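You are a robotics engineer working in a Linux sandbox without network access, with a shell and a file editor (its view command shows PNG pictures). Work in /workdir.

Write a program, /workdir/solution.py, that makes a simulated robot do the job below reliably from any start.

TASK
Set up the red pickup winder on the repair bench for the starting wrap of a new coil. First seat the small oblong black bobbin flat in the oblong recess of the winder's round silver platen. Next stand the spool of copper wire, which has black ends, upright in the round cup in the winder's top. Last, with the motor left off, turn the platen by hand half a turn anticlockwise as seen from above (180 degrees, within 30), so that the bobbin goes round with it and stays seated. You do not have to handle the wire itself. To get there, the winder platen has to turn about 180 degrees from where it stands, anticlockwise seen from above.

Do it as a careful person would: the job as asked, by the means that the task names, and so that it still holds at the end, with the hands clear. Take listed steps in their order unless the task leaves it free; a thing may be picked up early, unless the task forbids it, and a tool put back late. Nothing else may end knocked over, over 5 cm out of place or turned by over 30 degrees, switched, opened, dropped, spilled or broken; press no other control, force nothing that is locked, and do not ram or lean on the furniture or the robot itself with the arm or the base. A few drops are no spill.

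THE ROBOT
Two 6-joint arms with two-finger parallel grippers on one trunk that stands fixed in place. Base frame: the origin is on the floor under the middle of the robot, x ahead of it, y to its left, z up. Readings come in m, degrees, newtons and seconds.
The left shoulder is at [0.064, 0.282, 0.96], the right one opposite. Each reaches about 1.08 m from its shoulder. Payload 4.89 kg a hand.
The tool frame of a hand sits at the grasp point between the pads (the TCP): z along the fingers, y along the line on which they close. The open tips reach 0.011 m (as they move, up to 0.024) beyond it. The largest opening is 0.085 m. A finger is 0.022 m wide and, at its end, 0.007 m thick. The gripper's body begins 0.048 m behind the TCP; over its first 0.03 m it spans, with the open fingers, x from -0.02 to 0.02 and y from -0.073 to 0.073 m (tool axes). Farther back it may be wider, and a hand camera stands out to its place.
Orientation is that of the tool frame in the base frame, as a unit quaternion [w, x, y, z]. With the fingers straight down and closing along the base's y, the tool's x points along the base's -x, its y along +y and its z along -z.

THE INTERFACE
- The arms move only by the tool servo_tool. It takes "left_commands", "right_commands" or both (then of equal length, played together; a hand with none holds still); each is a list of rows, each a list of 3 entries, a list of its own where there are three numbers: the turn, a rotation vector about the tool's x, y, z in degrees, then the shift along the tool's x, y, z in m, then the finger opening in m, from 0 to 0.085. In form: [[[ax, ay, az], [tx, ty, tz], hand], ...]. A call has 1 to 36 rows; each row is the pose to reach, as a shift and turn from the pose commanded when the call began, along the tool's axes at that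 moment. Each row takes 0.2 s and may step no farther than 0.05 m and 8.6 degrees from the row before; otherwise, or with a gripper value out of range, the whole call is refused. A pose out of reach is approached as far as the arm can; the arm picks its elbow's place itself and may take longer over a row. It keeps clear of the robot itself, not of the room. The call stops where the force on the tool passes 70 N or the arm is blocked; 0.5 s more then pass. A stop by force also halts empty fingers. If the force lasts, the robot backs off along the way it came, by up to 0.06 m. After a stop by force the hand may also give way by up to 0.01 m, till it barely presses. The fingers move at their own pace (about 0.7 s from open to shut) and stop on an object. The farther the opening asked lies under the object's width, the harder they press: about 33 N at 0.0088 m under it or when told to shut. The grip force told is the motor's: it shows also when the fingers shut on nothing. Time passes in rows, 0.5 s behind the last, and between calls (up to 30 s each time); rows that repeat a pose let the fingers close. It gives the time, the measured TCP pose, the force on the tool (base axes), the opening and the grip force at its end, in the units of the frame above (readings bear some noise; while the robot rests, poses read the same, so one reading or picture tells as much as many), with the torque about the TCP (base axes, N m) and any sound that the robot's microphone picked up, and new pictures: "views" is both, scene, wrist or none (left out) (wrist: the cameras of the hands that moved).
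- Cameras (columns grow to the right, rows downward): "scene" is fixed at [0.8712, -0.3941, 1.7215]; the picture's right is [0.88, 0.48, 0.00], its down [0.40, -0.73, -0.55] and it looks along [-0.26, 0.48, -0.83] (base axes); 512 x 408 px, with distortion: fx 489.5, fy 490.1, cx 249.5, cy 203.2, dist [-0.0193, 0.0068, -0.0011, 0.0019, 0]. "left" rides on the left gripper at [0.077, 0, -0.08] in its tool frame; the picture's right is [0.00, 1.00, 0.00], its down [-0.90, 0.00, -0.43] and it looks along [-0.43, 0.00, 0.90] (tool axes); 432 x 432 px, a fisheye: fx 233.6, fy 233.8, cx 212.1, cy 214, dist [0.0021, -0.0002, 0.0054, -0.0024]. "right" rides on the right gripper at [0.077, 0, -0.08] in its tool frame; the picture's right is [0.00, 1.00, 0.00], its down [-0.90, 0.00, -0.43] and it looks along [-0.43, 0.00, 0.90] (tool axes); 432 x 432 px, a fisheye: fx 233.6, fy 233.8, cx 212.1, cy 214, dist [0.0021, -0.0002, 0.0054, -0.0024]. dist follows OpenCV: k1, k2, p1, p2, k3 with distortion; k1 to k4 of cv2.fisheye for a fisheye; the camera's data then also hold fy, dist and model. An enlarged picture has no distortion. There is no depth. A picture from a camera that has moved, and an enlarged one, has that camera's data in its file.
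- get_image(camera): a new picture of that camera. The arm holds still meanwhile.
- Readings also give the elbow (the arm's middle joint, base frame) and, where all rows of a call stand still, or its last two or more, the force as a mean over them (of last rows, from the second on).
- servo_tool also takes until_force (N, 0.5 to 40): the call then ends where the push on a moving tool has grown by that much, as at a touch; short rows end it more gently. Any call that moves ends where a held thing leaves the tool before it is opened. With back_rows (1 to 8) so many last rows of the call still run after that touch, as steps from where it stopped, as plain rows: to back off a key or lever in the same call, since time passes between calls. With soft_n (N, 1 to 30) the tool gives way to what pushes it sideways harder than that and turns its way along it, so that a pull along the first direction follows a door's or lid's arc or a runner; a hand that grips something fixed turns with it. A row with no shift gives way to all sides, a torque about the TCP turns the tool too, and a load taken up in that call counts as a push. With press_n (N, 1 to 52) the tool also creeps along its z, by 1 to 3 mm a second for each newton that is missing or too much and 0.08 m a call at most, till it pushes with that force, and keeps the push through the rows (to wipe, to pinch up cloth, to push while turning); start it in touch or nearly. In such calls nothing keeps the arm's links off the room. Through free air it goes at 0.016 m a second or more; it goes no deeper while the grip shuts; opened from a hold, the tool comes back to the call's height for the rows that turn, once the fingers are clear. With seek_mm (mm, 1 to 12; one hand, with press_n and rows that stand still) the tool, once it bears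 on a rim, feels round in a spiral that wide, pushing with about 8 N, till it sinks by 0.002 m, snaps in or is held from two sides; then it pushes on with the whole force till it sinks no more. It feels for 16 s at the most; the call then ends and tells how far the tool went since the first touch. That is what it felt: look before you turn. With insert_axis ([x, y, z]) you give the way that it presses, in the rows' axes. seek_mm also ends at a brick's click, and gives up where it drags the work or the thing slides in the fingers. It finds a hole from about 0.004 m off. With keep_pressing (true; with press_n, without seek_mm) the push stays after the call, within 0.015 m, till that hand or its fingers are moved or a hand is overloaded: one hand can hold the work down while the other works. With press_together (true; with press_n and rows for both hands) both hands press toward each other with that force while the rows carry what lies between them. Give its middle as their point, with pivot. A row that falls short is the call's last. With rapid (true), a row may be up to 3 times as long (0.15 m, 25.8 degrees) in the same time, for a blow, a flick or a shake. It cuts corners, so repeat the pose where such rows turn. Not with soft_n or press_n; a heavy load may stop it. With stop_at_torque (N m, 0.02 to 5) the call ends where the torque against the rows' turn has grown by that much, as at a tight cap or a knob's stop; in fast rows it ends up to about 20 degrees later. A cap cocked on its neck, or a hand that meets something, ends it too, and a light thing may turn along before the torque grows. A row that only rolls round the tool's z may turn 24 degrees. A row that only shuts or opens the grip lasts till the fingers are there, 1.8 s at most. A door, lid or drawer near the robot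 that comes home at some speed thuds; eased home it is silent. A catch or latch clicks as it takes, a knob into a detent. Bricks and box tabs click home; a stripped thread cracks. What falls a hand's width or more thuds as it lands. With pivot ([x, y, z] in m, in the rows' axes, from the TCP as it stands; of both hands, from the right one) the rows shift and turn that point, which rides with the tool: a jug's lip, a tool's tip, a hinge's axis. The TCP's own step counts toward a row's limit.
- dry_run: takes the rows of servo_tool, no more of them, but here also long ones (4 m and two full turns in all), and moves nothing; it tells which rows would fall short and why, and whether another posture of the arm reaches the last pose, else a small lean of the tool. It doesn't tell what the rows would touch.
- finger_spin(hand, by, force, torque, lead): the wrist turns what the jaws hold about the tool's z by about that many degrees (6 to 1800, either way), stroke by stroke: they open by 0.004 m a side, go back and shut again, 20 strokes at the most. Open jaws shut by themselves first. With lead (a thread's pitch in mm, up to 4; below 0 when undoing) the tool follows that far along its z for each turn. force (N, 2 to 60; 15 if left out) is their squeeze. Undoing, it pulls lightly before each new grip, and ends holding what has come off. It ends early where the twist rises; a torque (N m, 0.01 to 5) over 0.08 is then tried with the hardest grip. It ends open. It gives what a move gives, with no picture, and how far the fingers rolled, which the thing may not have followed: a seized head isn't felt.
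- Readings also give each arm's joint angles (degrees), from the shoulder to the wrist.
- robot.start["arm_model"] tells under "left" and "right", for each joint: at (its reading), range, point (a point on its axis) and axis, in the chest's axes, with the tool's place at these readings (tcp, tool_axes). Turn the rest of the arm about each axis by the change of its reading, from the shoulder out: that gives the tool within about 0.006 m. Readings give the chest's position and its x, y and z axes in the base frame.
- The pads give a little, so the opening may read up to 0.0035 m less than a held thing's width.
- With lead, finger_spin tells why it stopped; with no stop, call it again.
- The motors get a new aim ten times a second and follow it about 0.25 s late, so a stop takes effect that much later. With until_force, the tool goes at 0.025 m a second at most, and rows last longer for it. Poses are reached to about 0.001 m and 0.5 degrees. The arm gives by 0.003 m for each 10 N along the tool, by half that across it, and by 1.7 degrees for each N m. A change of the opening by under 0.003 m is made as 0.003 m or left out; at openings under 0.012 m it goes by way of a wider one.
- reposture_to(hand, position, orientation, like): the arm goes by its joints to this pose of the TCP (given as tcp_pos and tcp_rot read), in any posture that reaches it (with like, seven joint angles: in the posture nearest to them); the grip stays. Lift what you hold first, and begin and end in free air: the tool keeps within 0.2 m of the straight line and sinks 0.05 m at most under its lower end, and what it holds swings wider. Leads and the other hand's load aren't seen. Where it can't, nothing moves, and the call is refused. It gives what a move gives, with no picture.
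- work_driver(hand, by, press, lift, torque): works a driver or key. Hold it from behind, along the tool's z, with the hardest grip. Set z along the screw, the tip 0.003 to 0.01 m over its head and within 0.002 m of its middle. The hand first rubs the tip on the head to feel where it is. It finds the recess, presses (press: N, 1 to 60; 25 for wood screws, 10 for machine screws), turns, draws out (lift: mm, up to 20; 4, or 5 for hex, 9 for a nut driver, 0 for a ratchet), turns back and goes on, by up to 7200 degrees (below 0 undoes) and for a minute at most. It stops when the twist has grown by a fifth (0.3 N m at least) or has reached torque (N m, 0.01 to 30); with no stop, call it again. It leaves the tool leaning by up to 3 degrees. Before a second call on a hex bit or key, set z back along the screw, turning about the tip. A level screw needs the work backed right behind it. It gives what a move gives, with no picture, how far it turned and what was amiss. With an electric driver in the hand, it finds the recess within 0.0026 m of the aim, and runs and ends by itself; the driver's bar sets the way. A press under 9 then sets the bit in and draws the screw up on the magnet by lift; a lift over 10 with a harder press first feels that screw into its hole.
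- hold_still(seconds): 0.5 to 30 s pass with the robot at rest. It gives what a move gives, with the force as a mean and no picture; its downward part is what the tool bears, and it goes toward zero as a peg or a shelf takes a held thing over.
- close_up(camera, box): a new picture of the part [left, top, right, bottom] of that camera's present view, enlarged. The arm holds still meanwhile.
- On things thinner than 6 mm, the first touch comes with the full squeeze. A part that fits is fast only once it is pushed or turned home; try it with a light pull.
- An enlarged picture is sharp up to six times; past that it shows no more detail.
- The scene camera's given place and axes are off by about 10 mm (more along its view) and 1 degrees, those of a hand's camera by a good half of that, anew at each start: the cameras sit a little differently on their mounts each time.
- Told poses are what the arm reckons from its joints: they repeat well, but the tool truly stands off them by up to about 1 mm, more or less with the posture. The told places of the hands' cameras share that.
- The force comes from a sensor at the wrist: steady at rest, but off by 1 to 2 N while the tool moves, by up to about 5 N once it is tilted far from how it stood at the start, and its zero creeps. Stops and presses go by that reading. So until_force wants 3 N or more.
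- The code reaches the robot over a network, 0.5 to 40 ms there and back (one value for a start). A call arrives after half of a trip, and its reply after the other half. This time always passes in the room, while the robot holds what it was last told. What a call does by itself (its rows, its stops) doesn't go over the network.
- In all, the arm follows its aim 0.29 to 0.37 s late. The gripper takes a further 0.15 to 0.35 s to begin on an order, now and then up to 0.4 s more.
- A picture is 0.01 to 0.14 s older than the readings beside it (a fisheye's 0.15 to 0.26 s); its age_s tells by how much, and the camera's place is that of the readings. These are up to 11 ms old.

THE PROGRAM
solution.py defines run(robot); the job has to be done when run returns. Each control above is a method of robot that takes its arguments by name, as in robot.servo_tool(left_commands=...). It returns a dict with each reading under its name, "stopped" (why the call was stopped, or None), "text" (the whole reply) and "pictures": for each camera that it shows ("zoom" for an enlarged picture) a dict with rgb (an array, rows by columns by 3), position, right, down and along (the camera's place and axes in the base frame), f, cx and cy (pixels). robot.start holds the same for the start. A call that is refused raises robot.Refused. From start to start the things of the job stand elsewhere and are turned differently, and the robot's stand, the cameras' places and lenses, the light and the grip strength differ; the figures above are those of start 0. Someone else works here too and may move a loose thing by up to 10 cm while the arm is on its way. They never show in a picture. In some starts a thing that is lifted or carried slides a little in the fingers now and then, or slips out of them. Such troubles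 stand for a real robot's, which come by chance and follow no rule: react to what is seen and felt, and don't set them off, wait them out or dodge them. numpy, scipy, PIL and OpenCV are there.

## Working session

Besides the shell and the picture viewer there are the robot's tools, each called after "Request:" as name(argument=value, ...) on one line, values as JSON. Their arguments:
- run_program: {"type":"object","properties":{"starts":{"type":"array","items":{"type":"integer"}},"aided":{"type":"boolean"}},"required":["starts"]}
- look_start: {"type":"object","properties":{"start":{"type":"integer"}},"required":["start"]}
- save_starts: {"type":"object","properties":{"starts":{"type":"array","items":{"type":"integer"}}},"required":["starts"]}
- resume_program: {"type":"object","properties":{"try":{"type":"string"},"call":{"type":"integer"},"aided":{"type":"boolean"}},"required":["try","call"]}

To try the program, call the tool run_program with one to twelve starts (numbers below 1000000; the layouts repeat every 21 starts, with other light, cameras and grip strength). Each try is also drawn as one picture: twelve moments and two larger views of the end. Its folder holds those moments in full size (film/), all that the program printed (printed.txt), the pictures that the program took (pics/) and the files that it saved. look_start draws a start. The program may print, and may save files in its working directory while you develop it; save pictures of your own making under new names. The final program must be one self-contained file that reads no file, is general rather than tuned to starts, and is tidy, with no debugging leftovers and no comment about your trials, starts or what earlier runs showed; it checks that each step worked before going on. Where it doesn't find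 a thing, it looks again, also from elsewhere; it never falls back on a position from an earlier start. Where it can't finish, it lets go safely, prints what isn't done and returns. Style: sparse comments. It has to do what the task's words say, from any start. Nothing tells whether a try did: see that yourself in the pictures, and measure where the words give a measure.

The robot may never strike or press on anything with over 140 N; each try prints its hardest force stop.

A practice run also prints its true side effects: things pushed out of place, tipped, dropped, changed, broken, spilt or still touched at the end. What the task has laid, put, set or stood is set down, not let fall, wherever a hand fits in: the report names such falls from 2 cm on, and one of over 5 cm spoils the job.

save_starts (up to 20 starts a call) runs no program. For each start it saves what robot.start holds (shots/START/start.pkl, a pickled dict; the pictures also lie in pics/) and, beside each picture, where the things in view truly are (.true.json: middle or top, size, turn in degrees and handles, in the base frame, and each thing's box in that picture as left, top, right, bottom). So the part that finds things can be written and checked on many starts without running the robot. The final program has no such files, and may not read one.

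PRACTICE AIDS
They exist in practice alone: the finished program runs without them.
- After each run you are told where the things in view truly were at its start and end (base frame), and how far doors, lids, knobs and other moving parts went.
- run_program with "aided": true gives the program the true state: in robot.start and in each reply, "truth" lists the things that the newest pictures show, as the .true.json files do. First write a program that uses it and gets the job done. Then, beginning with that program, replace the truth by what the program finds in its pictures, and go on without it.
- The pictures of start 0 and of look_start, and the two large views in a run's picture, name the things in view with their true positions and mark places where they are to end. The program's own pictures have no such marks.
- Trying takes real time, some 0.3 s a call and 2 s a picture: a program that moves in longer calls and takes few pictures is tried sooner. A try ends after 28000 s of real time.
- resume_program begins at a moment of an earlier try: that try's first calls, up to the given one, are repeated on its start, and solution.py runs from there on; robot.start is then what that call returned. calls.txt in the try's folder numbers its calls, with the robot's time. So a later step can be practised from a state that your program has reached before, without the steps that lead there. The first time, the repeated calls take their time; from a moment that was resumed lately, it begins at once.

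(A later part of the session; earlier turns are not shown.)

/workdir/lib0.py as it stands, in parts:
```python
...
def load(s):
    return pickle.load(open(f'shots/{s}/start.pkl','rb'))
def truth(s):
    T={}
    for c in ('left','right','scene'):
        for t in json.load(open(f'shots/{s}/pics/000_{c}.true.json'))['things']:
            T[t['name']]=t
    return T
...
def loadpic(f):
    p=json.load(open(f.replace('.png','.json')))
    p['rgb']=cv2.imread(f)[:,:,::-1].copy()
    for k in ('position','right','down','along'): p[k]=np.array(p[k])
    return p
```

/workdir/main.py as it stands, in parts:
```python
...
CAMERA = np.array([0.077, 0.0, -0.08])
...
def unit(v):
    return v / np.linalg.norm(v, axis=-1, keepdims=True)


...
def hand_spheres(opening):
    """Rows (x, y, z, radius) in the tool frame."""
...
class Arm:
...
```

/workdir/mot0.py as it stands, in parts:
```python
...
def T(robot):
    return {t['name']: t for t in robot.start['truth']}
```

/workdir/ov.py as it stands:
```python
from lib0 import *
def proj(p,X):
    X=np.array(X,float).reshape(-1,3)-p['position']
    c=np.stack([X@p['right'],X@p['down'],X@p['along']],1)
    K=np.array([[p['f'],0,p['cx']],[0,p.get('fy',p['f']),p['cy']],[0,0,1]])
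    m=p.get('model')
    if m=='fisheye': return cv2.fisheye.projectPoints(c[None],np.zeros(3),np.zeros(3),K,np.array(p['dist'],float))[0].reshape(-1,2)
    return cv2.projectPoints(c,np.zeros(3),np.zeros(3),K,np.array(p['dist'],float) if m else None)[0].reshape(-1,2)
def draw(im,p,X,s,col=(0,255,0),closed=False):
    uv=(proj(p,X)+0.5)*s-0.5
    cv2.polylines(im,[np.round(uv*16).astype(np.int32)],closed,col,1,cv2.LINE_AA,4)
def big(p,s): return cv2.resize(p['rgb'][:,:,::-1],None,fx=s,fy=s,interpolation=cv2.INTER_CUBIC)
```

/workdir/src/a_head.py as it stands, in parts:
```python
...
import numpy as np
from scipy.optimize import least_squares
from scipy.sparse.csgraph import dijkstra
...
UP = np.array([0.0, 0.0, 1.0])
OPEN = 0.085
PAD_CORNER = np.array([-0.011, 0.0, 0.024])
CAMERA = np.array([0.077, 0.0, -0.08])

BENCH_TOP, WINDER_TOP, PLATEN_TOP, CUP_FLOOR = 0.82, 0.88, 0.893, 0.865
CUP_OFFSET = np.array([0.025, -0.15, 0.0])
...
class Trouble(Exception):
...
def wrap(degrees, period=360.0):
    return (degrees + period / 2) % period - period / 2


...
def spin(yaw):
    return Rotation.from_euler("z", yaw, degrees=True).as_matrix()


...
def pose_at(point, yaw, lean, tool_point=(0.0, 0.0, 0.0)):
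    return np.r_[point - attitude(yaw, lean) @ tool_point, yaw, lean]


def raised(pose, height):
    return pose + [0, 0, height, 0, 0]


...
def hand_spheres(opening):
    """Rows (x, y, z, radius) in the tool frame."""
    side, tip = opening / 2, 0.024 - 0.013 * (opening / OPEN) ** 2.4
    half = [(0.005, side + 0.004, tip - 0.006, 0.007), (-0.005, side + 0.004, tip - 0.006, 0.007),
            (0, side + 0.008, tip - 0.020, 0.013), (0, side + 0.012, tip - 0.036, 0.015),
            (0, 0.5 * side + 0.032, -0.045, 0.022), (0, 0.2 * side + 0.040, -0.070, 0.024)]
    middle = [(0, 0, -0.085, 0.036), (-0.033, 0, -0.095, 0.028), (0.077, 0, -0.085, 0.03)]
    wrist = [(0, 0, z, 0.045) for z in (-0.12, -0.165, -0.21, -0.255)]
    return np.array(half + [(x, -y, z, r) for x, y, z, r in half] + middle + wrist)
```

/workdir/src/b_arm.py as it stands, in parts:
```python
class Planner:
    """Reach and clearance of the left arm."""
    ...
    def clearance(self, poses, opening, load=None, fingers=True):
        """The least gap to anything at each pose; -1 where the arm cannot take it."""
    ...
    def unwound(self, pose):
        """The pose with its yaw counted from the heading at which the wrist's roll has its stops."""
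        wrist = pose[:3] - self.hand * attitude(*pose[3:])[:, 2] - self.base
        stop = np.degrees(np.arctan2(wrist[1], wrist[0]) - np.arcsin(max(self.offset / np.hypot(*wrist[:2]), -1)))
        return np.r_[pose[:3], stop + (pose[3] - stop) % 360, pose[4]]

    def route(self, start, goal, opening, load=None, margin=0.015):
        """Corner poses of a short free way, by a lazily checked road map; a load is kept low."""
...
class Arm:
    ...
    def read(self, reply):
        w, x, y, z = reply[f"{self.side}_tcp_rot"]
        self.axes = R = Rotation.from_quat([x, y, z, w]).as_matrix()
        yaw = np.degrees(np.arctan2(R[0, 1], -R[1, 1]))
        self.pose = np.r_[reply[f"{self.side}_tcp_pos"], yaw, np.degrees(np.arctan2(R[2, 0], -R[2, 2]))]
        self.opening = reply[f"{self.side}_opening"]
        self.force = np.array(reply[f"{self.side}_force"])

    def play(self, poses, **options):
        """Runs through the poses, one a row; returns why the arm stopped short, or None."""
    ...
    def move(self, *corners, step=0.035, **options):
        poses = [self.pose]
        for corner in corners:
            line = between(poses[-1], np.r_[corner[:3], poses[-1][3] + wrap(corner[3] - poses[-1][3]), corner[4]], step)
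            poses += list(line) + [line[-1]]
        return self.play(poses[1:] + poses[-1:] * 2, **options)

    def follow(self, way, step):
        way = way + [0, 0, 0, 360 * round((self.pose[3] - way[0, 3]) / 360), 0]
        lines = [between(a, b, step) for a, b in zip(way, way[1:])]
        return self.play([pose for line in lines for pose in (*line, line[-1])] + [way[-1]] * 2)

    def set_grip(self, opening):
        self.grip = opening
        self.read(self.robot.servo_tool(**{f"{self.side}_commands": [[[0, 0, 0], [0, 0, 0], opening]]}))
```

```bash
cd /workdir; cat > t_mask.py <<'EOF'
from main import *
from ov import *
import glob
ims=[]
for f,o in (('runs/008_start0/pics/029_left.png',0.085),('runs/008_start0/pics/036_left.png',0.0536),('runs/007_start0/pics/004_left.png',0.045),('runs/007_start0/pics/008_left.png',0.016),('runs/007_start0/pics/050_left.png',0.0),('runs/006_start3/pics/010_left.png',0.085)):
    p=loadpic(f);im=big(p,1.5)
    F=np.stack([p['right'],p['down'],p['along']],1)
    a=np.radians(25.5);C=np.array([[0,1,0],[-np.cos(a),0,-np.sin(a)],[-np.sin(a),0,np.cos(a)]]).T
    R=F@C.T;t=p['position']-R@CAMERA
    for x,y,z,r in hand_spheres(o)[:14]:
        c=t+R@[x,y,z];d=c-p['position'];D=np.linalg.norm(d);d/=D
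        e1=unit(np.cross(d,[0.3,0.2,1]));e2=np.cross(d,e1);th=np.linspace(0,6.3,30)[:,None];an=np.arcsin(min(r/D,1))
        draw(im,p,p['position']+d*np.cos(an)+np.sin(an)*(e1*np.cos(th)+e2*np.sin(th)),1.5)
    ims.append(im)
cv2.imwrite('pics/a.png',np.vstack([np.hstack(ims[:3]),np.hstack(ims[3:])]))
s=load(0);p=s['pictures']['left'];A=Arm(type('R',(),{'start':s}),'left')
print(A.axes.T@np.stack([p['right'],p['down'],p['along']],1),A.axes.T@(p['position']-A.pose[:3]))
EOF
python3 t_mask.py
```

```text
[[ 3.00000000e-04 -9.03200000e-01 -4.29400000e-01]
 [ 1.00000040e+00 -5.88007412e-05  8.06200194e-04]
 [-8.00000400e-04 -4.29400741e-01  9.03100194e-01]] [ 0.077      -0.0010588  -0.07939804]
```

View /workdir/pics/a.png

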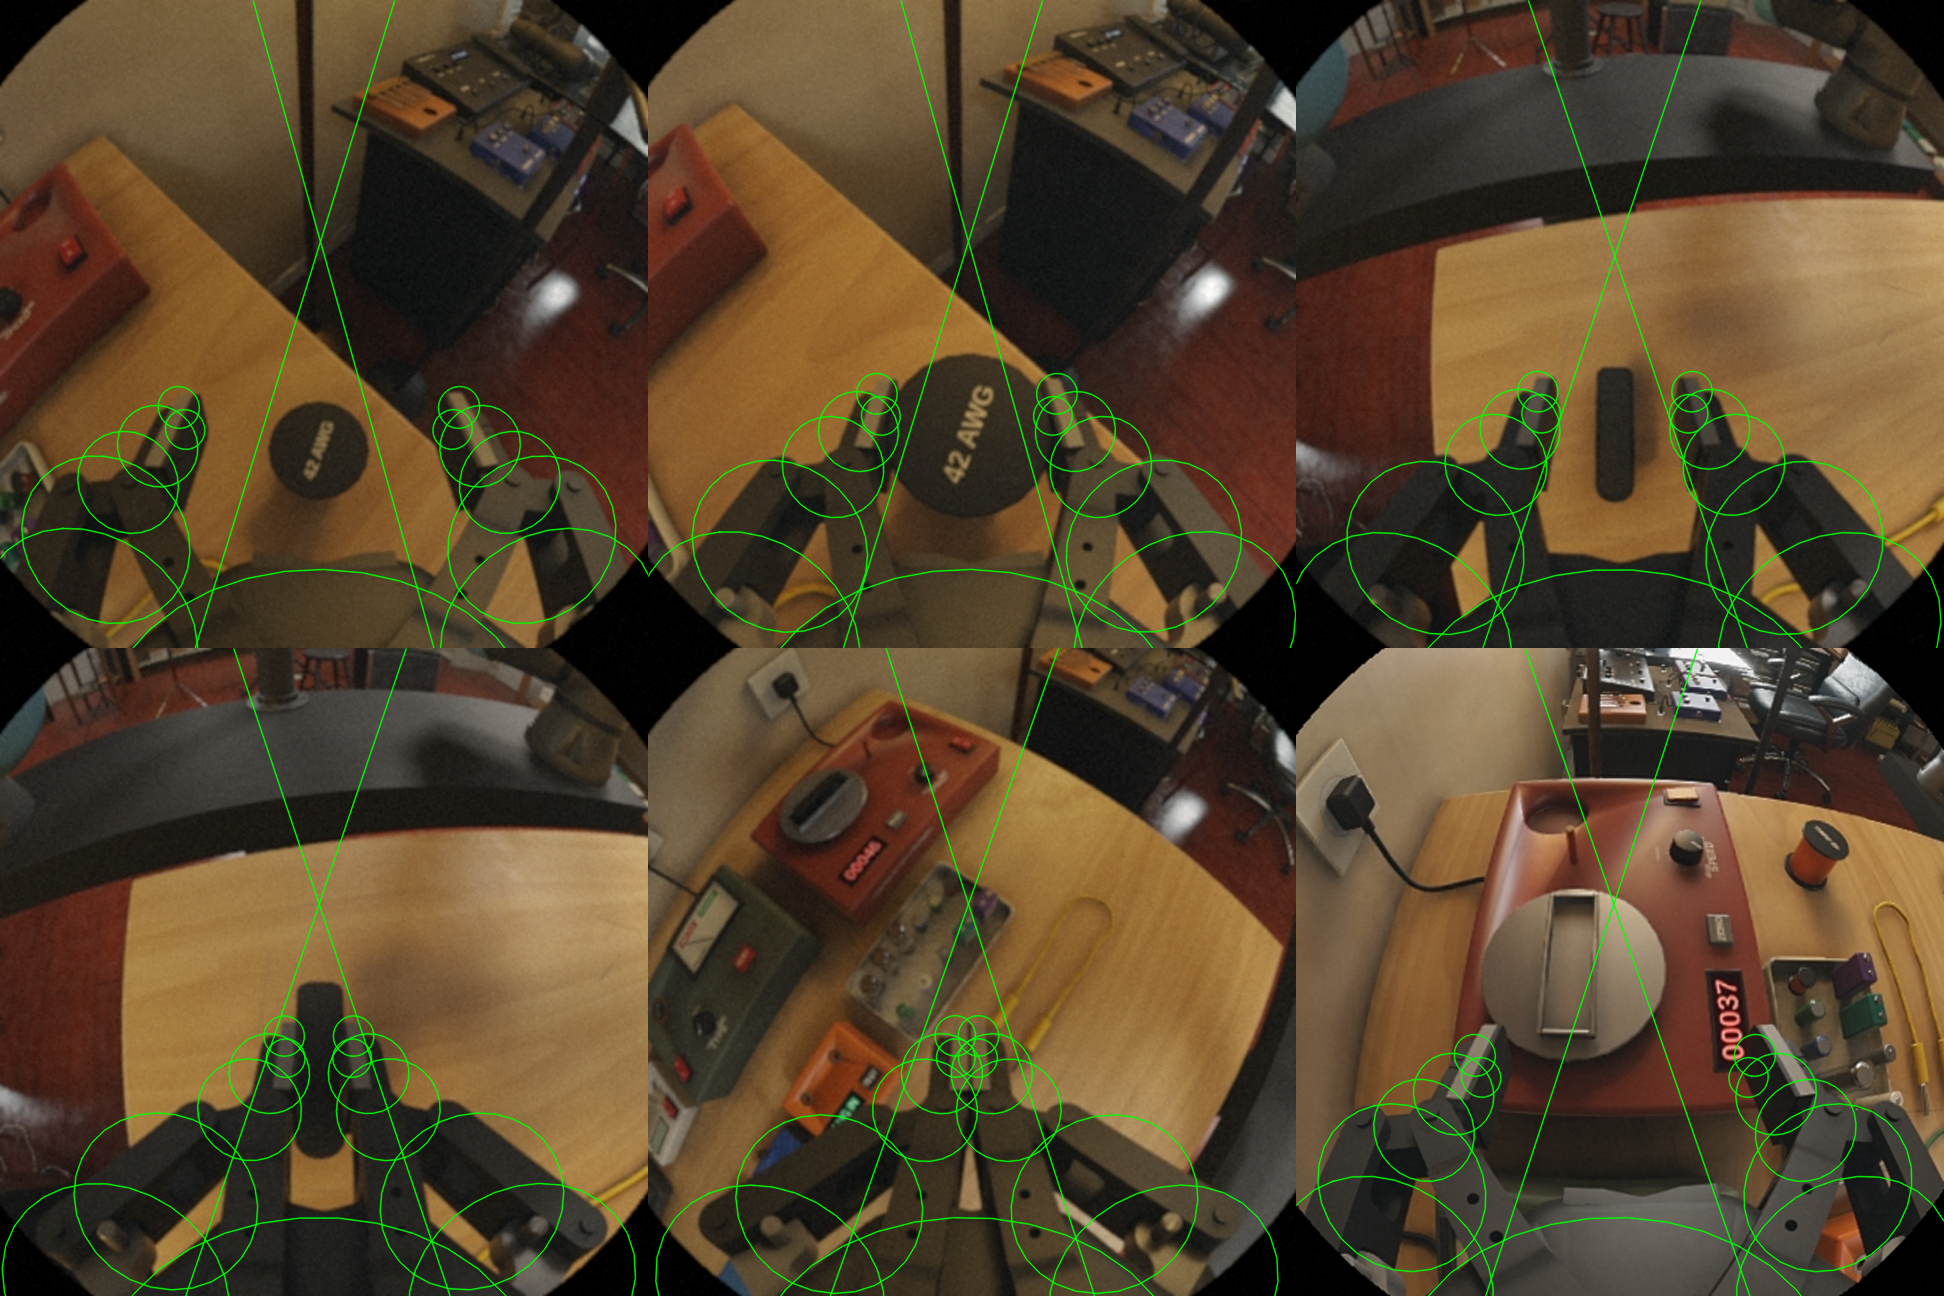

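```bash
cd /workdir; python3 - <<'EOF'
s=open('src/a_head.py').read()
s=s.replace("""(0, 0.5 * side + 0.032, -0.045, 0.022), (0, 0.2 * side + 0.040, -0.070, 0.024)]
    middle = [(0, 0, -0.085, 0.036), (-0.033, 0, -0.095, 0.028), (0.077, 0, -0.085, 0.03)]""",
"""(0, 0.5 * side + 0.032, -0.045, 0.022), (0, 0.2 * side + 0.040, -0.070, 0.024), (0, 0.018, -0.074, 0.032)]
    middle = [(-0.033, 0, -0.095, 0.028), (0.077, 0, -0.085, 0.03)]""")
s=s.replace("CAMERA = np.array([0.077, 0.0, -0.08])\n","CAMERA = np.array([0.077, 0.0, -0.08])\nCAMERA_SIGHT = np.array([-0.43, 0.0, 0.903])\n")
open('src/a_head.py','w').write(s)
EOF
cat > src/c_see.py <<'EOF'


def oblong(length, width, z, n=9):
    angles = np.linspace(-np.pi / 2, np.pi / 2, n)
    end = np.stack([(length - width) / 2 + width / 2 * np.cos(angles), width / 2 * np.sin(angles), np.full(n, z)], 1)
    return np.vstack([end, end * [-1, -1, 1]])


def ring(radius, z, n=40):
    angles = np.arange(n) * 2 * np.pi / n
    return np.stack([radius * np.cos(angles), radius * np.sin(angles), np.full(n, z)], 1)


BOBBIN = np.vstack([oblong(0.080, 0.022, -0.009), oblong(0.080, 0.022, -0.007), oblong(0.076, 0.018, 0.009)])
SPOOL = np.vstack([ring(0.027, 0.027), ring(0.027, -0.027)])
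PLATEN = np.vstack([ring(0.0548, -0.001), ring(0.0548, -0.005)])


def paleness(rgb):
    return rgb[..., 0] - 0.5 * rgb[..., 2]


def redness(rgb):
    return 250 * (rgb[..., 0] - rgb[..., 1]) / (rgb.sum(-1) + 30)


def brightness(rgb):
    return rgb.mean(-1)


class View:
    """A picture from the hand's camera; mount is the shared estimate of how that camera really sits."""

    def __init__(self, picture, arm, mount):
        self.picture, self.mount = picture, mount
        self.rgb = picture["rgb"].astype(np.float32)
        self.told = np.array(picture["position"]), np.stack([picture[k] for k in ("right", "down", "along")], 1)
        self.tcp, self.tool = arm.pose[:3], arm.axes
        self.fingers = hand_spheres(arm.opening)[:14]
        self.fisheye = picture.get("model") == "fisheye"

    def camera(self):
        origin, axes = self.told
        return origin + axes @ self.mount[:3], axes @ Rotation.from_rotvec(self.mount[3:]).as_matrix()

    def project(self, points):
        origin, axes = self.camera()
        local = (points - origin) @ axes
        p = self.picture
        if self.fisheye:
            off = np.hypot(local[..., 0], local[..., 1]) + 1e-12
            angle = np.arctan2(off, local[..., 2])
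            scale = angle * np.polyval([*p["dist"][::-1], 1], np.minimum(angle, 1.2) ** 2) / off
        else:
            scale = 1 / np.maximum(local[..., 2], 1e-3)
        return local[..., :2] * scale[..., None] * [p["f"], p.get("fy", p["f"])] + [p["cx"], p["cy"]]

    def sample(self, image, pixels):
        return cv2.remap(image, pixels.astype(np.float32), None, cv2.INTER_LINEAR, borderMode=cv2.BORDER_REPLICATE)

    def shows(self, points, margin=0.0):
        pixels, size = self.project(points), np.array(self.rgb.shape[1::-1])
        seen = ((pixels > 2) & (pixels < size - 3)).all(-1)
        if self.fisheye:
            seen &= np.linalg.norm(pixels - size / 2, axis=-1) < 0.58 * size[0]
        origin = self.camera()[0]
        rays = unit(points - origin)
        for sphere in self.fingers:
            centre = self.tcp + self.tool @ sphere[:3] - origin
            along = rays @ centre
            seen &= (along < 0) | (centre @ centre - along ** 2 > (sphere[3] + margin) ** 2)
        return seen

    def plan(self, centre, half, cell, margin=0.004):
        """The picture laid onto the level plane through centre: colours, what of it is seen, and the points."""
        steps = np.arange(-int(half / cell), int(half / cell) + 1) * cell
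        points = centre + np.stack(np.meshgrid(steps, steps, [0.0]), -1)[:, :, 0]
        return self.sample(self.rgb, self.project(points)), self.shows(points, margin), points


def calibrate(views, centre):
    """The camera's shift and turn on its mount, from features that several views share."""
    sift, found = cv2.SIFT_create(contrastThreshold=0.02), []
    for view in views:
        rgb, seen, points = view.plan(centre, 0.22, 0.0007, margin=0.012)
        grey = cv2.createCLAHE(2.0, (4, 4)).apply(brightness(rgb).astype(np.uint8))
        keys, codes = sift.detectAndCompute(grey, seen.astype(np.uint8))
        places = points[0, 0] + np.array([(*key.pt, 0) for key in keys]).reshape(-1, 3) * 0.0007
        origin, axes = view.camera()
        found.append((places, codes, unit(places - origin) @ axes))
    pairs = [(i, j, *found[i][2][a.queryIdx], *found[j][2][a.trainIdx])
             for i, j in itertools.combinations(range(len(views)), 2) if min(len(found[i][0]), len(found[j][0])) > 2
             for a, b in cv2.BFMatcher().knnMatch(found[i][1], found[j][1], k=2)
             if a.distance < 0.75 * b.distance
             and np.linalg.norm(found[i][0][a.queryIdx] - found[j][0][a.trainIdx]) < 0.05]
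    pairs = np.array(pairs).reshape(-1, 8)
    i, j = pairs[:, :2].T.astype(int)
    told_origins, told_axes = (np.array(part) for part in zip(*(view.told for view in views)))

    def errors(mount):
        origins = told_origins + told_axes @ mount[:3]
        axes = told_axes @ Rotation.from_rotvec(mount[3:]).as_matrix()
        a, b = np.einsum("nij,nj->ni", axes[i], pairs[:, 2:5]), np.einsum("nij,nj->ni", axes[j], pairs[:, 5:])
        base = origins[j] - origins[i]
        spread = np.sqrt((np.cross(base, a) ** 2 + np.cross(base, b) ** 2).sum(1))
        return np.r_[233 * (base * np.cross(a, b)).sum(1) / spread, mount * [50, 50, 50, 30, 30, 30]]

    mount = np.zeros(6)
    for scale in (3, 1, 0.4):
        mount = least_squares(errors, mount, loss="cauchy", f_scale=scale, x_scale=0.01).x
    return mount, int((np.abs(errors(mount)[:-6]) < 1).sum())


def outline_edges(view, image, corners, reach, least, margin):
    """Points along the projected outline of corners, each with the nearest edge where the image rises outwards."""
    pixels = view.project(corners)
    hull = cv2.convexHull(pixels.astype(np.float32), returnPoints=False)[:, 0]
    sides = pixels[np.roll(hull, -1)] - pixels[hull]
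    ends = np.r_[0, np.cumsum(np.linalg.norm(sides, axis=1))]
    at = (np.arange(96) + 0.5) * ends[-1] / 96
    side = np.searchsorted(ends, at) - 1
    share = (at - ends[side]) / (ends[side + 1] - ends[side])
    weights = np.zeros((96, len(corners)))
    weights[np.arange(96), hull[side]], weights[np.arange(96), np.roll(hull, -1)[side]] = 1 - share, share
    points = weights @ corners
    start, normals = view.project(points), unit(sides[side] @ [[0, -1], [1, 0]])
    scale = view.picture["f"] / np.linalg.norm(corners.mean(0) - view.camera()[0])
    span = int(max(reach * scale, 2) * 2)
    offsets = np.arange(-span - 4, span + 5) / 2
    profiles = view.sample(image, start[:, None] + offsets[:, None] * normals[:, None])
    rise = profiles[:, 6:] - profiles[:, :-6]
    offsets = offsets[3:-3]
    best = 1 + (rise * np.exp(-(offsets / span) ** 2))[:, 1:-1].argmax(1)
    before, peak, after = (rise[np.arange(96), best + k] for k in (-1, 0, 1))
    shift = offsets[best] + np.clip((before - after) / np.minimum(before - 2 * peak + after, -1e-6), -1, 1) / 4
    seen = view.shows(points, margin)
    keep = seen & (peak > least)
    return weights[keep], (start + shift[:, None] * normals)[keep], normals[keep], scale, seen.sum()


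def fit_outline(views, feature, place, guess, slack, reaches, least=10.0, margin=0.002):
    """Fits the parameters of place(), which gives a solid's corners, to its outline in the views.

    slack is how far each may plausibly lie from its guess. Also returns the share of the outline that fits.
    """
    images = [cv2.GaussianBlur(feature(view.rgb), (0, 0), 0.8) for view in views]
    guess, slack = np.array(guess, float), np.array(slack, float)
    x = guess
    for reach in reaches:
        edges = [outline_edges(view, image, place(x), reach, least, margin) for view, image in zip(views, images)]

        def errors(x):
            corners = place(x)
            gaps = [((view.project(weights @ corners) - targets) * normals).sum(1) / max(scale * 0.0005, 0.6)
                    for view, (weights, targets, normals, scale, _) in zip(views, edges)]
            return np.concatenate(gaps + [(x - guess) / slack])

        x = least_squares(errors, x, loss="cauchy", f_scale=max(reach / 0.003, 0.7), x_scale=slack).x
    good = (np.abs(errors(x)[:-len(x)]) < 1.5).sum()
    return x, good / max(sum(edge[4] for edge in edges), 48 * len(views))


def best_matches(inside, around, seen, outline, cell, yaws, count):
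    """Cells and yaws where inside is high within the outline and around is high on a band round it."""
    half = int(np.abs(outline).max() / cell * 1.2) + 8
    scores = []
    for yaw in yaws:
        shape = np.zeros((2 * half + 1, 2 * half + 1), np.uint8)
        cv2.fillConvexPoly(shape, np.int32(((outline @ spin(yaw).T)[:, :2] / cell + half) * 16), 1, shift=4)
        away = cv2.distanceTransform(1 - shape, cv2.DIST_L2, 3) * cell
        means = []
        for image, part in ((inside, cv2.erode(shape, None) > 0), (around, (away > 0.003) & (away < 0.012))):
            kernel = np.float32(part / part.sum())
            total, cover = (cv2.filter2D(np.float32(a), -1, kernel) for a in (image * seen, seen))
            means.append(total / np.maximum(cover, 0.7))
        scores.append(means[0] * means[1])
    score, which = np.max(scores, 0), np.argmax(scores, 0)
    peaks = np.argwhere(score == cv2.dilate(score, np.ones((11, 11))))
    peaks = sorted(map(tuple, peaks), key=lambda cell: -score[cell])[:count]
    return [(cell, yaws[which[cell]], score[cell]) for cell in peaks]


def line_direction(image, seen, points, yaws):
    """The yaw along which the edges in a plan picture line up best."""
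    down, right = np.gradient(cv2.GaussianBlur(image, (0, 0), 1.0))
    cell = points[0, 1, 0] - points[0, 0, 0]
    where = (points[seen] - points[0, 0])[:, :2] / cell
    slope = np.stack([right[seen], down[seen]], 1)
    slope /= np.sqrt(np.linalg.norm(slope, axis=1, keepdims=True) + 1)

    def sharpness(yaw):
        normal = spin(yaw)[:2, 1]
        across = where @ normal
        whole, part = np.divmod(across - across.min(), 1)
        sums = [np.bincount(np.int32(whole) + k, (slope @ normal) * w, int(whole.max()) + 2)
                for k, w in enumerate((1 - part, part))]
        return (np.convolve(sums[0] + sums[1], [1, 2, 1]) ** 2).sum()

    yaw = max(yaws, key=sharpness)
    return max(yaw + np.arange(-1.5, 1.6, 0.1), key=sharpness)
EOF
cat src/a_head.py src/b_arm.py src/c_see.py > main.py
cat > dl.py <<'EOF'
from main import *
from lib0 import loadpic
np.set_printoptions(precision=4,suppress=True,linewidth=200)
CA=np.array([[0,-0.9032,-0.4293],[1,0,0],[0,-0.4293,0.9032]])
class FakeArm:
    def __init__(s,p,opening):
        F=np.stack([p['right'],p['down'],p['along']],1);s.axes=F@CA.T;s.pose=np.r_[p['position']-s.axes@CAMERA,0,0];s.opening=opening
def view(f,mount,opening=0.085):
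    p=loadpic(f);return View(p,FakeArm(p,opening),mount)
def show(v,shapes,s=1.5,col=(0,255,0)):
    im=cv2.resize(v.picture['rgb'][:,:,::-1],None,fx=s,fy=s,interpolation=cv2.INTER_CUBIC)
    for X in shapes:
        uv=np.float32((v.project(X)+0.5)*s-0.5);h=cv2.convexHull(uv)
        cv2.polylines(im,[np.int32(np.round(h*16))],True,col,1,cv2.LINE_AA,4)
    return im
def sheet(ims,n,f='pics/a.png'):
    ims=list(ims)
    while len(ims)%n: ims.append(np.zeros_like(ims[0]))
    cv2.imwrite(f,np.vstack([np.hstack(ims[i:i+n]) for i in range(0,len(ims),n)]))
EOF
cat > t_see.py <<'EOF'
from dl import *
import glob,time
m=np.zeros(6)
V=[view(f,m) for f in sorted(glob.glob('runs/006_start3/pics/*left.png'))]
Z=[view(f,m) for f in sorted(glob.glob('runs/006_start3/pics/*zoom.png'))]
t=time.time();x,n=calibrate(V[1:9],np.array([0.75,0.08,0.86]));print(x,n,time.time()-t,np.load('x3.npy'));m[:]=x
P=np.array([0.85,0.075,0.893])
for v in V[1:]+Z:
    t=time.time();x,q=fit_outline([v],lambda c:-redness(c)*-1,lambda x:PLATEN+x,P+[0.003,0.003,0],[0.02,0.02,0.02],(0.008,0.003,0.0015))
    rgb,seen,pts=v.plan(x+[0,0,0.008],0.05,0.0005)
    seen&=np.linalg.norm(pts-pts.mean((0,1)),axis=2)<0.045
    y=line_direction(brightness(rgb),seen,pts,np.arange(0,180,1.5))
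    print((x-P)*1000,round(q,2),round(y,2),round(time.time()-t,2))
x,q=fit_outline(V[1:],redness,lambda x:PLATEN+x,P,[0.02,0.02,0.02],(0.008,0.003,0.0015));print((x-P)*1000,q)
sheet([show(v,[PLATEN+x,ring(0.029,0)+x*[1,1,0]+CUP_OFFSET+[0,0,0.88]]) for v in Z+V[6:7]],3)
EOF
python3 t_see.py
```

```text
[-0.0054  0.0034 -0.0044 -0.0007  0.0042 -0.0069] 1007 5.70742392539978 [-0.0053  0.0029 -0.004  -0.0024  0.0039 -0.0051]
[-4.474   0.5654  4.9028] 0.95 90.0 0.25
[-4.1597  0.5115  8.5737] 0.98 90.0 0.18
[-3.4567  0.8762 13.8789] 0.73 90.0 0.12
[-2.2212  2.2479  5.4791] 0.96 90.8 0.23
[-1.4791  2.1835  2.5427] 0.69 90.9 0.24
[0.0103 2.8204 3.9942] 0.66 90.0 0.24
[0.5937 3.0881 3.4147] 0.56 90.0 0.21
[-0.9415  2.3341  4.5312] 0.7 90.8 0.21
[-2.4049  0.433   3.9252] 0.98 90.0 0.24
[-1.386   0.929   1.6461] 0.8 90.0 0.25
[-0.345   2.6892  2.259 ] 0.86 90.0 0.22
[0.0577 3.205  2.4073] 0.76 90.0 0.22
[-1.4182  2.3631  3.5814] 0.93 90.0 0.26
[-1.3306  0.932   3.3262] 0.88 90.0 0.27
[-0.2202  1.3733  1.4091] 0.83 90.0 0.25
[-1.1072  1.0646  1.7642] 0.6477541371158393
```

View /workdir/pics/a.png

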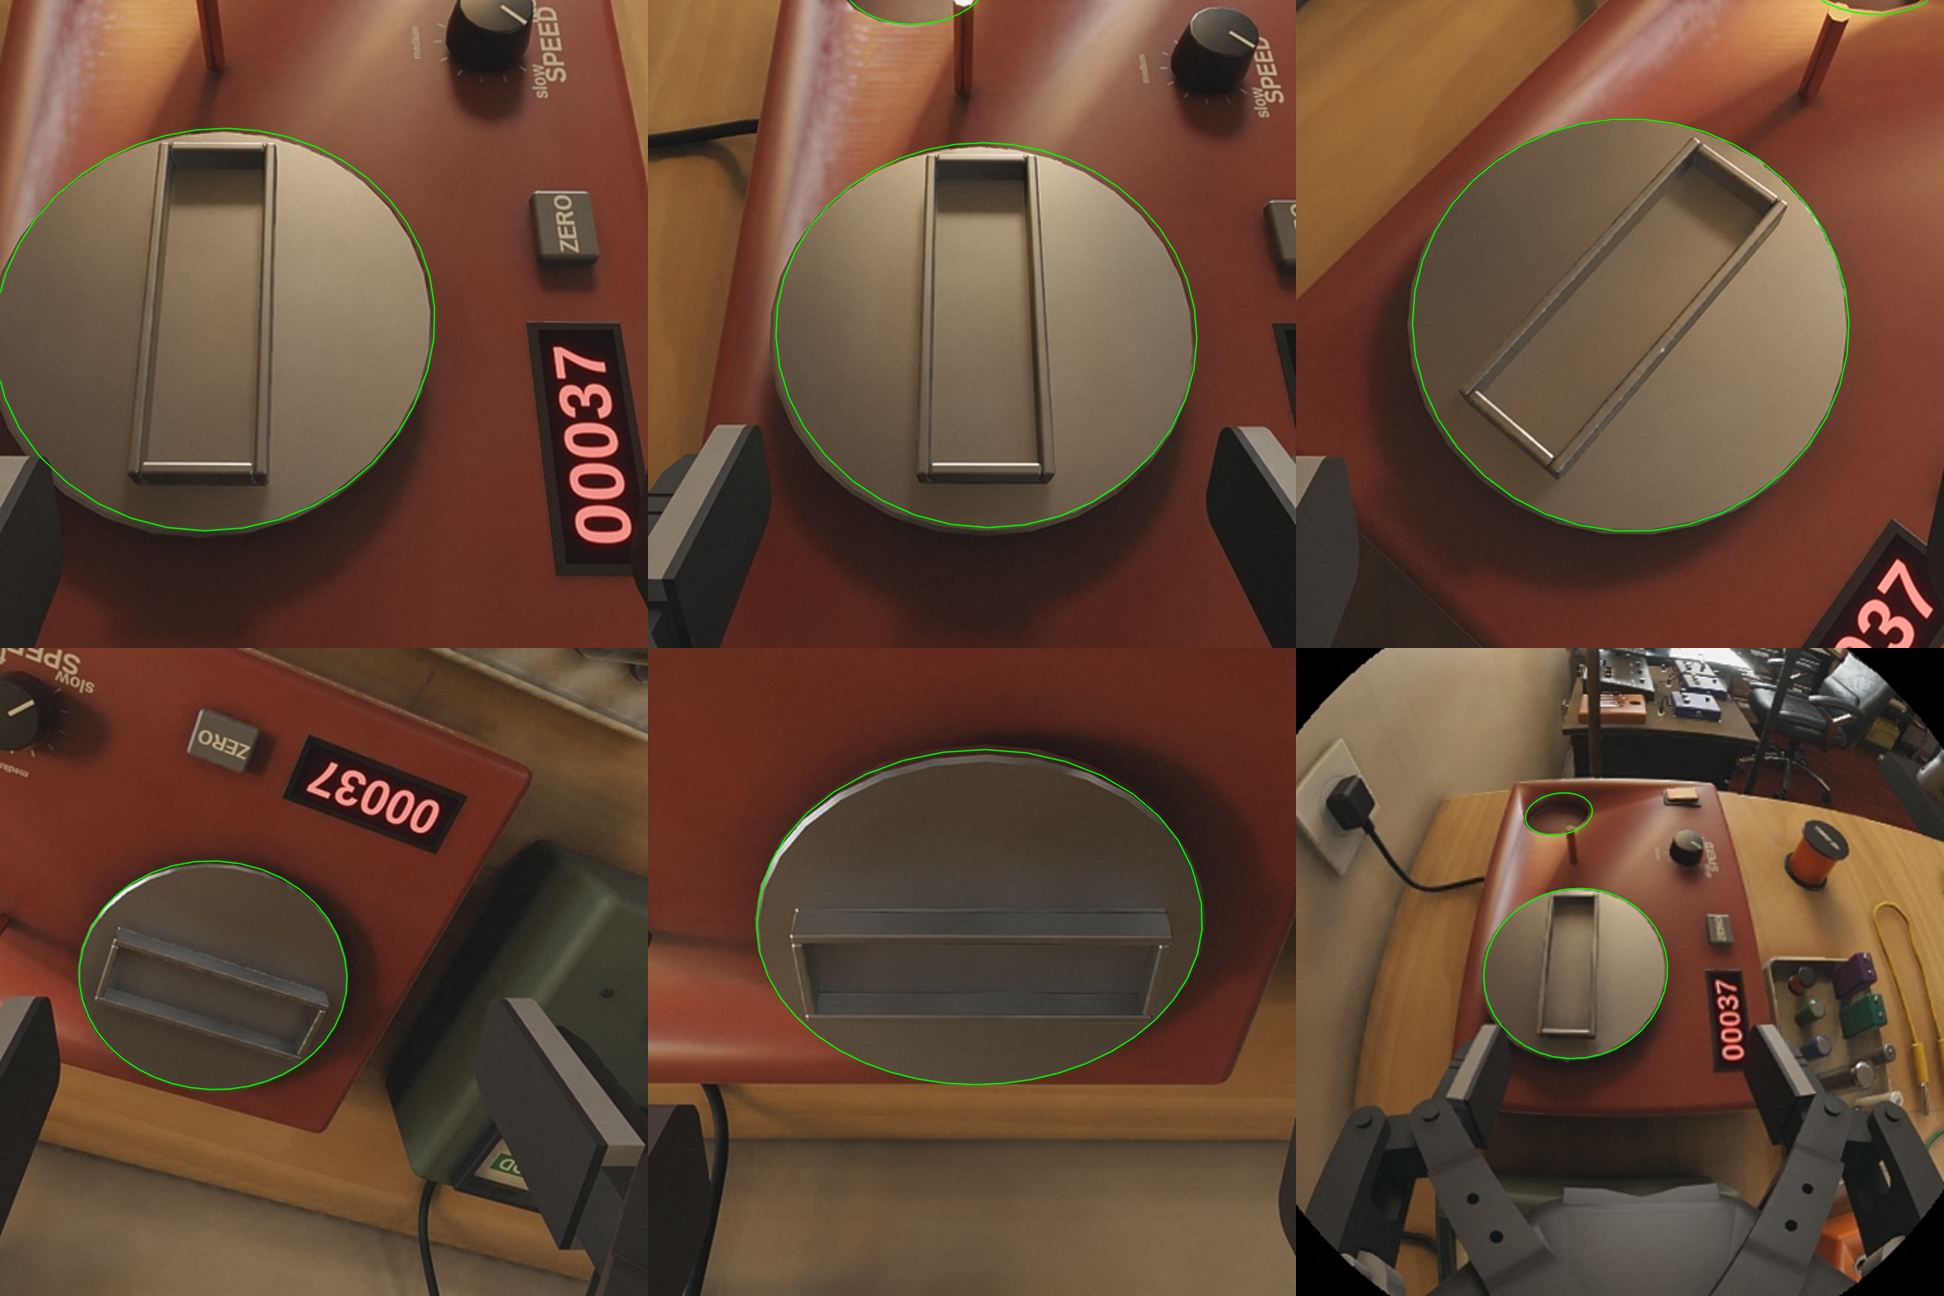

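```bash
cd /workdir; df -h . | tail -1; python3 - <<'EOF'
s=open('src/c_see.py').read()
s=s.replace('''        self.fisheye = picture.get("model") == "fisheye"
''','')
s=s.replace('''        if self.fisheye:
            off = np.hypot(local[..., 0], local[..., 1]) + 1e-12
            angle = np.arctan2(off, local[..., 2])
            scale = angle * np.polyval([*p["dist"][::-1], 1], np.minimum(angle, 1.2) ** 2) / off
        else:
            scale = 1 / np.maximum(local[..., 2], 1e-3)
        return local[..., :2] * scale[..., None] * [p["f"], p.get("fy", p["f"])] + [p["cx"], p["cy"]]
''','''        off = np.hypot(local[..., 0], local[..., 1]) + 1e-12
        angle = np.arctan2(off, local[..., 2])
        scale = angle * np.polyval([*p["dist"][::-1], 1], np.minimum(angle, 1.2) ** 2) / off
        return local[..., :2] * scale[..., None] * [p["f"], p["fy"]] + [p["cx"], p["cy"]]
''')
s=s.replace('''        seen = ((pixels > 2) & (pixels < size - 3)).all(-1)
        if self.fisheye:
            seen &= np.linalg.norm(pixels - size / 2, axis=-1) < 0.58 * size[0]
''','''        seen = ((pixels > 2) & (pixels < size - 3)).all(-1) & (np.linalg.norm(pixels - size / 2, axis=-1) < 0.56 * size[0])
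''')
s=s.replace('''        whole, part = np.divmod(across - across.min(), 1)
        sums = [np.bincount(np.int32(whole) + k, (slope @ normal) * w, int(whole.max()) + 2)
                for k, w in enumerate((1 - part, part))]
        return (np.convolve(sums[0] + sums[1], [1, 2, 1]) ** 2).sum()
''','''        sums = np.bincount(np.int32((across - across.min()) * 8 + 0.5), slope @ normal)
        return (gaussian_filter1d(sums, 6, mode="constant") ** 2).sum()
''')
open('src/c_see.py','w').write(s)
s=open('src/a_head.py').read()
s=s.replace("from scipy.optimize","from scipy.ndimage import gaussian_filter1d\nfrom scipy.optimize")
open('src/a_head.py','w').write(s)
EOF
cat > gather.py <<'EOF'


import pickle, json, time
LOG = []
class Spy:
    def __init__(s, robot):
        s.r, s.start, s.Refused, s.n, s.truth = robot, robot.start, robot.Refused, 0, {}
        s.note(robot.start)
    def note(s, reply):
        s.last = reply
        for t in reply.get('truth', []): s.truth[t['name']] = t
    def __getattr__(s, name):
        def call(**k):
            s.n += 1
            reply = getattr(s.r, name)(**k); s.note(reply)
            if reply.get('stopped'): print('  [%d] stop: %s' % (s.n, reply['stopped'][:110]))
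            if 'hear' in reply['text'] or 'sound' in reply['text']: print('  [%d] text: %s' % (s.n, [l for l in reply['text'].split('\n') if 'hear' in l or 'sound' in l]))
            return reply
        return call

def run(robot):
    np.set_printoptions(precision=4, suppress=True, linewidth=200)
    robot = Spy(robot)
    arm, right, plan = Arm(robot, 'left'), Arm(robot, 'right'), Planner(robot.start)
    mount = np.zeros(6)
    T = robot.truth
    def look(tag, scene=False):
        reply = robot.get_image(camera='left'); arm.read(reply)
        LOG.append(dict(n=robot.n, tag=tag, pose=arm.pose, axes=arm.axes, opening=arm.opening, truth={k: T[k] for k in T if 'bobbin' in k or 'spool' in k or 'platen' in k}))
        return View(reply['pictures']['left'], arm, mount)
    def travel(goal, load=None):
        way = plan.route(arm.pose, goal, max(arm.opening, arm.grip), load)
        if way is None: raise Trouble('no way %s %s' % (arm.pose, goal))
        return arm.follow(way, 0.035 if load is None else 0.025)
    def sight(target, yaw, lean, d):
        return pose_at(target, yaw, lean, CAMERA + d * CAMERA_SIGHT)
    def get(name):
        t = T[name]; return np.array(t['centre']), t['yaw']
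    def rel(name, tag):
        c, y = get(name); t = T[name]
        print('   ', tag, name, 'rel', ((c - arm.pose[:3]) @ spin(arm.pose[3]) * 1000).round(1), 'dyaw', round(wrap(y - arm.pose[3], 180), 1), 'tilt', t['tilt'], 'open', arm.opening, 'c', c)
    def spheres(name):
        c, y = get(name)
        if 'bobbin' in name: return np.array([[*(c + spin(y) @ [k, 0, 0]), 0.014] for k in (-0.03, -0.01, 0.01, 0.03)])
        return np.array([[*(c + [0, 0, k]), 0.032] for k in (-0.01, 0.01)])
    B, S = 'pickup bobbin', 'copper wire spool'
    try:
        right.move(np.array([0.36, -0.46, 1.25, 180, 0]))
        travel(np.array([0.50, 0.05, 1.19, 180, 0])); views = [look('survey0')]
        travel(np.array([0.60, 0.05, 1.15, 180, -15])); views.append(look('survey1'))
        P = np.array(T['winder platen recess']['top']); C = P * [1, 1, 0] + CUP_OFFSET + [0, 0, CUP_FLOOR]
        plan.winder = P, 0.0
        plan.loose = {B: spheres(B), S: spheres(S)}
        G = P + [-0.13, -0.02, -0.02]
        for yaw, lean, d in ((180, 20, 0.26), (225, 30, 0.28), (270, 40, 0.28), (310, 50, 0.26)):
            travel(sight(G, yaw, lean, d)); views.append(look('calib'))
        travel(pose_at(C + [0, 0, 0.19], 315, 50, CAMERA)); views.append(look('cup'))
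        travel(pose_at(P + [0, 0, 0.185], 270, 50, CAMERA)); views.append(look('platen'))
        mount[:], n = calibrate(views, G * [1, 1, 0] + [0, 0, 0.86]); print('mount', mount, n)
        for name, target, yawp, opening, tool, up, half in ((B, P, 270, 0.055, PAD_CORNER, 0.003, 0.009), (S, C, 315, 0.085, (0, 0, 0), 0.019, 0.027)):
            arm.set_grip(opening)
            for attempt in range(3):
                travel(np.array([0.50, 0.05, 1.15, 200, 0])); look('find')
                plan.loose = {B: spheres(B), S: spheres(S)}
                for again in range(6):
                    c, y = get(name)
                    yaws = [y, y + 180] if name == B else range(0, 360, 15)
                    cand = np.array([pose_at(c + up * UP, a, 50, tool) for a in yaws])
                    own = plan.loose.pop(name)
                    gap = np.min([plan.clearance(raised(cand, h), opening, fingers=False) for h in (0, 0.04, 0.08)], 0)
                    plan.loose[name] = spheres(name)
                    order = np.argsort(-np.minimum(gap, 0.02) * 1e4 + np.abs(np.array([plan.unwound(k)[3] for k in cand]) - yawp))
                    g = cand[order[0]]; print(name, 'grasp', g, gap[order[0]])
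                    if gap[order[0]] < 0: raise Trouble('no grasp')
                    travel(raised(g, 0.07 if name == B else 0.09)); look('hover ' + name)
                    if np.linalg.norm(get(name)[0] - c) > 0.003: print('MOVED at hover', get(name)[0] - c); continue
                    arm.move(raised(g, 0.018 if name == B else 0.042), step=0.012, until_force=4); look('low ' + name)
                    if np.linalg.norm(get(name)[0] - c) > 0.003: print('MOVED at low', get(name)[0] - c); arm.move(raised(arm.pose, 0.05)); continue
                    arm.move(g, step=0.005, until_force=4); look('around ' + name)
                    if np.linalg.norm(get(name)[0] - c) > 0.003: print('MOVED at grasp', get(name)[0] - c); arm.move(raised(arm.pose, 0.08)); continue
                    break
                arm.set_grip(0.0); look('shut ' + name); rel(name, 'shut')
                del plan.loose[name]
                load = spheres(name); load[:, :3] = (load[:, :3] - arm.pose[:3]) @ arm.axes
                stop = arm.move(raised(arm.pose, 0.022), step=0.008); look('lifted ' + name); rel(name, 'lifted')
                hover = pose_at(target + (half + up + (0.03 if name == B else 0.035)) * UP, yawp, 50, tool)
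                if not stop:
                    stop = travel(hover, load); look('carried ' + name); rel(name, 'carried')
                if stop or arm.opening < 0.008:
                    print('LOST', robot.last['text'][:300]); robot.get_image(camera='scene'); arm.set_grip(opening); look('lost ' + name); rel(name, 'lost')
                    if T[name]['tilt'] > 5 or abs(get(name)[0][2] - 0.82 - half) > 0.003: raise Trouble('fell badly')
                    continue
                for k, h in enumerate((0.013 if name == B else 0.02,) * 2):
                    c, y = get(name)
                    arm.move(arm.pose + np.r_[target + (half + h) * UP - c, wrap(yawp - y, 180) if name == B else 0, 0], step=0.008); look('over ' + name); rel(name, 'over')
                arm.move(raised(arm.pose, -h - 0.005), step=0.001, until_force=3); look('down ' + name); rel(name, 'down')
                arm.set_grip(0.035 if name == B else 0.07); arm.move(raised(arm.pose, 0.05), step=0.01)
                arm.set_grip(OPEN); look('placed ' + name); rel(name, 'placed')
                break
        plan.loose = {S: spheres(S)}
        for stroke in range(2):
            arm.set_grip(0.0)
            arc = [pose_at(P + spin(a) @ [0.044, 0, 0], 305, 35, PAD_CORNER) for a in np.linspace(135, 227, 20)]
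            travel(raised(arc[0], 0.04))
            arm.move(raised(arc[0], 0.008), step=0.01); arm.move(raised(arc[0], -0.006), step=0.001, until_force=4)
            dz = arm.pose[2] - arc[0][2] - 0.001; print('touch', dz)
            arm.play([raised(k, dz) for k in arc]); arm.move(raised(arm.pose, 0.04), step=0.01); arm.set_grip(OPEN)
            travel(pose_at(P + [0, 0, 0.185], 270, 50, CAMERA)); look('turned'); print('platen', T['winder platen'].get('now'))
        travel(np.array([0.55, 0.2, 1.12, 270, 30]))
    except Trouble as e:
        print('TROUBLE', e)
    finally:
        pickle.dump(dict(log=LOG, mount=mount), open('log.pkl', 'wb'))
EOF
cat src/a_head.py src/b_arm.py src/c_see.py > main.py; cat main.py gather.py > solution.py
cat > t_plan.py <<'EOF'
from main import *
from lib0 import load, truth
import time
np.set_printoptions(precision=3,suppress=True,linewidth=200)
def sight(target, yaw, lean, d): return pose_at(target, yaw, lean, CAMERA + d * CAMERA_SIGHT)
for i in range(21):
    s=load(i);T=truth(i);plan=Planner(s);A=Arm(type('R',(),{'start':s}),'left')
    P=np.array(T['winder platen recess']['top']) if 'winder platen recess' in T else None
    C=P*[1,1,0]+CUP_OFFSET+[0,0,CUP_FLOOR]
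    G = P + [-0.13, -0.02, -0.02]
    plan.winder=P,0.0
    goals=[np.array([0.50, 0.05, 1.19, 180, 0]),np.array([0.60, 0.05, 1.15, 180, -15])]+[sight(G,*a) for a in ((180, 20, 0.26), (225, 30, 0.28), (270, 40, 0.28), (310, 50, 0.26))]+[pose_at(C + [0, 0, 0.19], 315, 50, CAMERA),pose_at(P + [0, 0, 0.185], 270, 50, CAMERA),np.array([0.50, 0.05, 1.15, 200, 0])]
    p=A.pose;out=[];t=time.time()
    for g in goals:
        w=plan.route(p,g,0.085);out.append((None if w is None else len(w),round(float(plan.clearance(g[None],0.085)[0]),3)));p=g
    arc = np.array([pose_at(P + spin(a) @ [0.044, 0, 0], 305, 35, PAD_CORNER) for a in np.linspace(90, 270, 5)])
    print(i,P[:2],out,plan.clearance(arc,0,fingers=False),round(time.time()-t,1))
EOF
python3 t_plan.py
```

```text
/dev/vda        252G  1.6G   80G   2% /
0 [0.9   0.125] [(2, 0.128), (2, 0.131), (None, -1.0), (None, -1.0), (None, 0.113), (2, 0.073), (2, 0.049), (2, 0.011), (3, 0.131)] [0.03  0.035 0.031 0.031 0.031] 2.9
1 [0.95  0.075] [(2, 0.128), (2, 0.131), (None, -1.0), (None, -1.0), (None, 0.113), (2, 0.066), (2, 0.049), (None, -1.0), (2, 0.131)] [0.03  0.035 0.031 0.031 0.031] 2.3
2 [0.9   0.025] [(2, 0.128), (2, 0.131), (None, -1.0), (None, -1.0), (None, 0.113), (2, 0.061), (2, 0.049), (2, 0.011), (3, 0.131)] [0.03  0.035 0.031 0.031 0.031] 2.5
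3 [0.85  0.075] [(2, 0.128), (2, 0.131), (None, -1.0), (2, -0.005), (2, 0.113), (2, 0.066), (2, 0.049), (2, 0.011), (3, 0.131)] [0.03  0.035 0.031 0.031 0.031] 0.5
4 [0.9   0.075] [(2, 0.128), (2, 0.131), (None, -1.0), (None, -1.0), (None, 0.113), (2, 0.066), (2, 0.049), (2, 0.011), (3, 0.131)] [0.03  0.035 0.031 0.031 0.031] 2.1
5 [0.9   0.125] [(2, 0.128), (2, 0.131), (None, -1.0), (None, -1.0), (None, 0.113), (2, 0.073), (2, 0.049), (2, 0.011), (3, 0.131)] [0.03  0.035 0.031 0.031 0.031] 2.3
6 [0.85  0.075] [(2, 0.128), (2, 0.131), (None, -1.0), (2, -0.005), (2, 0.113), (2, 0.066), (2, 0.049), (2, 0.011), (3, 0.131)] [0.03  0.035 0.031 0.031 0.031] 0.6
7 [0.9   0.075] [(2, 0.128), (2, 0.131), (None, -1.0), (None, -1.0), (None, 0.113), (2, 0.066), (2, 0.049), (2, 0.011), (3, 0.131)] [0.03  0.035 0.031 0.031 0.031] 2.2
8 [0.9   0.025] [(2, 0.128), (2, 0.131), (None, -1.0), (None, -1.0), (None, 0.113), (2, 0.061), (2, 0.049), (2, 0.011), (3, 0.131)] [0.03  0.035 0.031 0.031 0.031] 2.3
9 [0.85  0.025] [(2, 0.128), (2, 0.131), (None, -1.0), (None, -0.005), (2, 0.113), (2, 0.061), (2, 0.049), (2, 0.011), (3, 0.131)] [0.03  0.035 0.031 0.031 0.031] 2.4
10 [0.85  0.075] [(2, 0.128), (2, 0.131), (None, -1.0), (2, -0.005), (2, 0.113), (2, 0.066), (2, 0.049), (2, 0.011), (3, 0.131)] [0.03  0.035 0.031 0.031 0.031] 0.5
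11 [0.85  0.075] [(2, 0.128), (2, 0.131), (None, -1.0), (2, -0.005), (2, 0.113), (2, 0.066), (2, 0.049), (2, 0.011), (3, 0.131)] [0.03  0.035 0.031 0.031 0.031] 0.5
12 [0.9   0.075] [(2, 0.128), (2, 0.131), (None, -1.0), (None, -1.0), (None, 0.113), (2, 0.066), (2, 0.049), (2, 0.011), (3, 0.131)] [0.03  0.035 0.031 0.031 0.031] 2.1
13 [0.95  0.125] [(2, 0.128), (2, 0.131), (None, -1.0), (None, -1.0), (None, 0.113), (2, 0.072), (2, 0.049), (2, 0.011), (3, 0.131)] [0.03  0.035 0.031 0.031 0.031] 2.5
14 [0.9   0.075] [(2, 0.128), (2, 0.131), (None, -1.0), (None, -1.0), (None, 0.113), (2, 0.066), (2, 0.049), (2, 0.011), (3, 0.131)] [0.03  0.035 0.031 0.031 0.031] 2.5
15 [0.9   0.125] [(2, 0.128), (2, 0.131), (None, -1.0), (None, -1.0), (None, 0.113), (2, 0.073), (2, 0.049), (2, 0.011), (3, 0.131)] [0.03  0.035 0.031 0.031 0.031] 2.3
16 [0.85  0.025] [(2, 0.128), (2, 0.131), (None, -1.0), (None, -0.005), (2, 0.113), (2, 0.061), (2, 0.049), (2, 0.011), (3, 0.131)] [0.03  0.035 0.031 0.031 0.031] 2.4
17 [0.9   0.075] [(2, 0.128), (2, 0.131), (None, -1.0), (None, -1.0), (None, 0.113), (2, 0.066), (2, 0.049), (2, 0.011), (3, 0.131)] [0.03  0.035 0.031 0.031 0.031] 2.3
18 [0.9   0.125] [(2, 0.128), (2, 0.131), (None, -1.0), (None, -1.0), (None, 0.113), (2, 0.073), (2, 0.049), (2, 0.011), (3, 0.131)] [0.03  0.035 0.031 0.031 0.031] 2.7
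19 [0.85  0.025] [(2, 0.128), (2, 0.131), (None, -1.0), (None, -0.005), (2, 0.113), (2, 0.061), (2, 0.049), (2, 0.011), (3, 0.131)] [0.03  0.035 0.031 0.031 0.031] 2.5
20 [0.95  0.075] [(2, 0.128), (2, 0.131), (None, -1.0), (None, -1.0), (None, 0.113), (2, 0.066), (2, 0.049), (None, -1.0), (2, 0.131)] [0.03  0.035 0.031 0.031 0.031] 2.6
```

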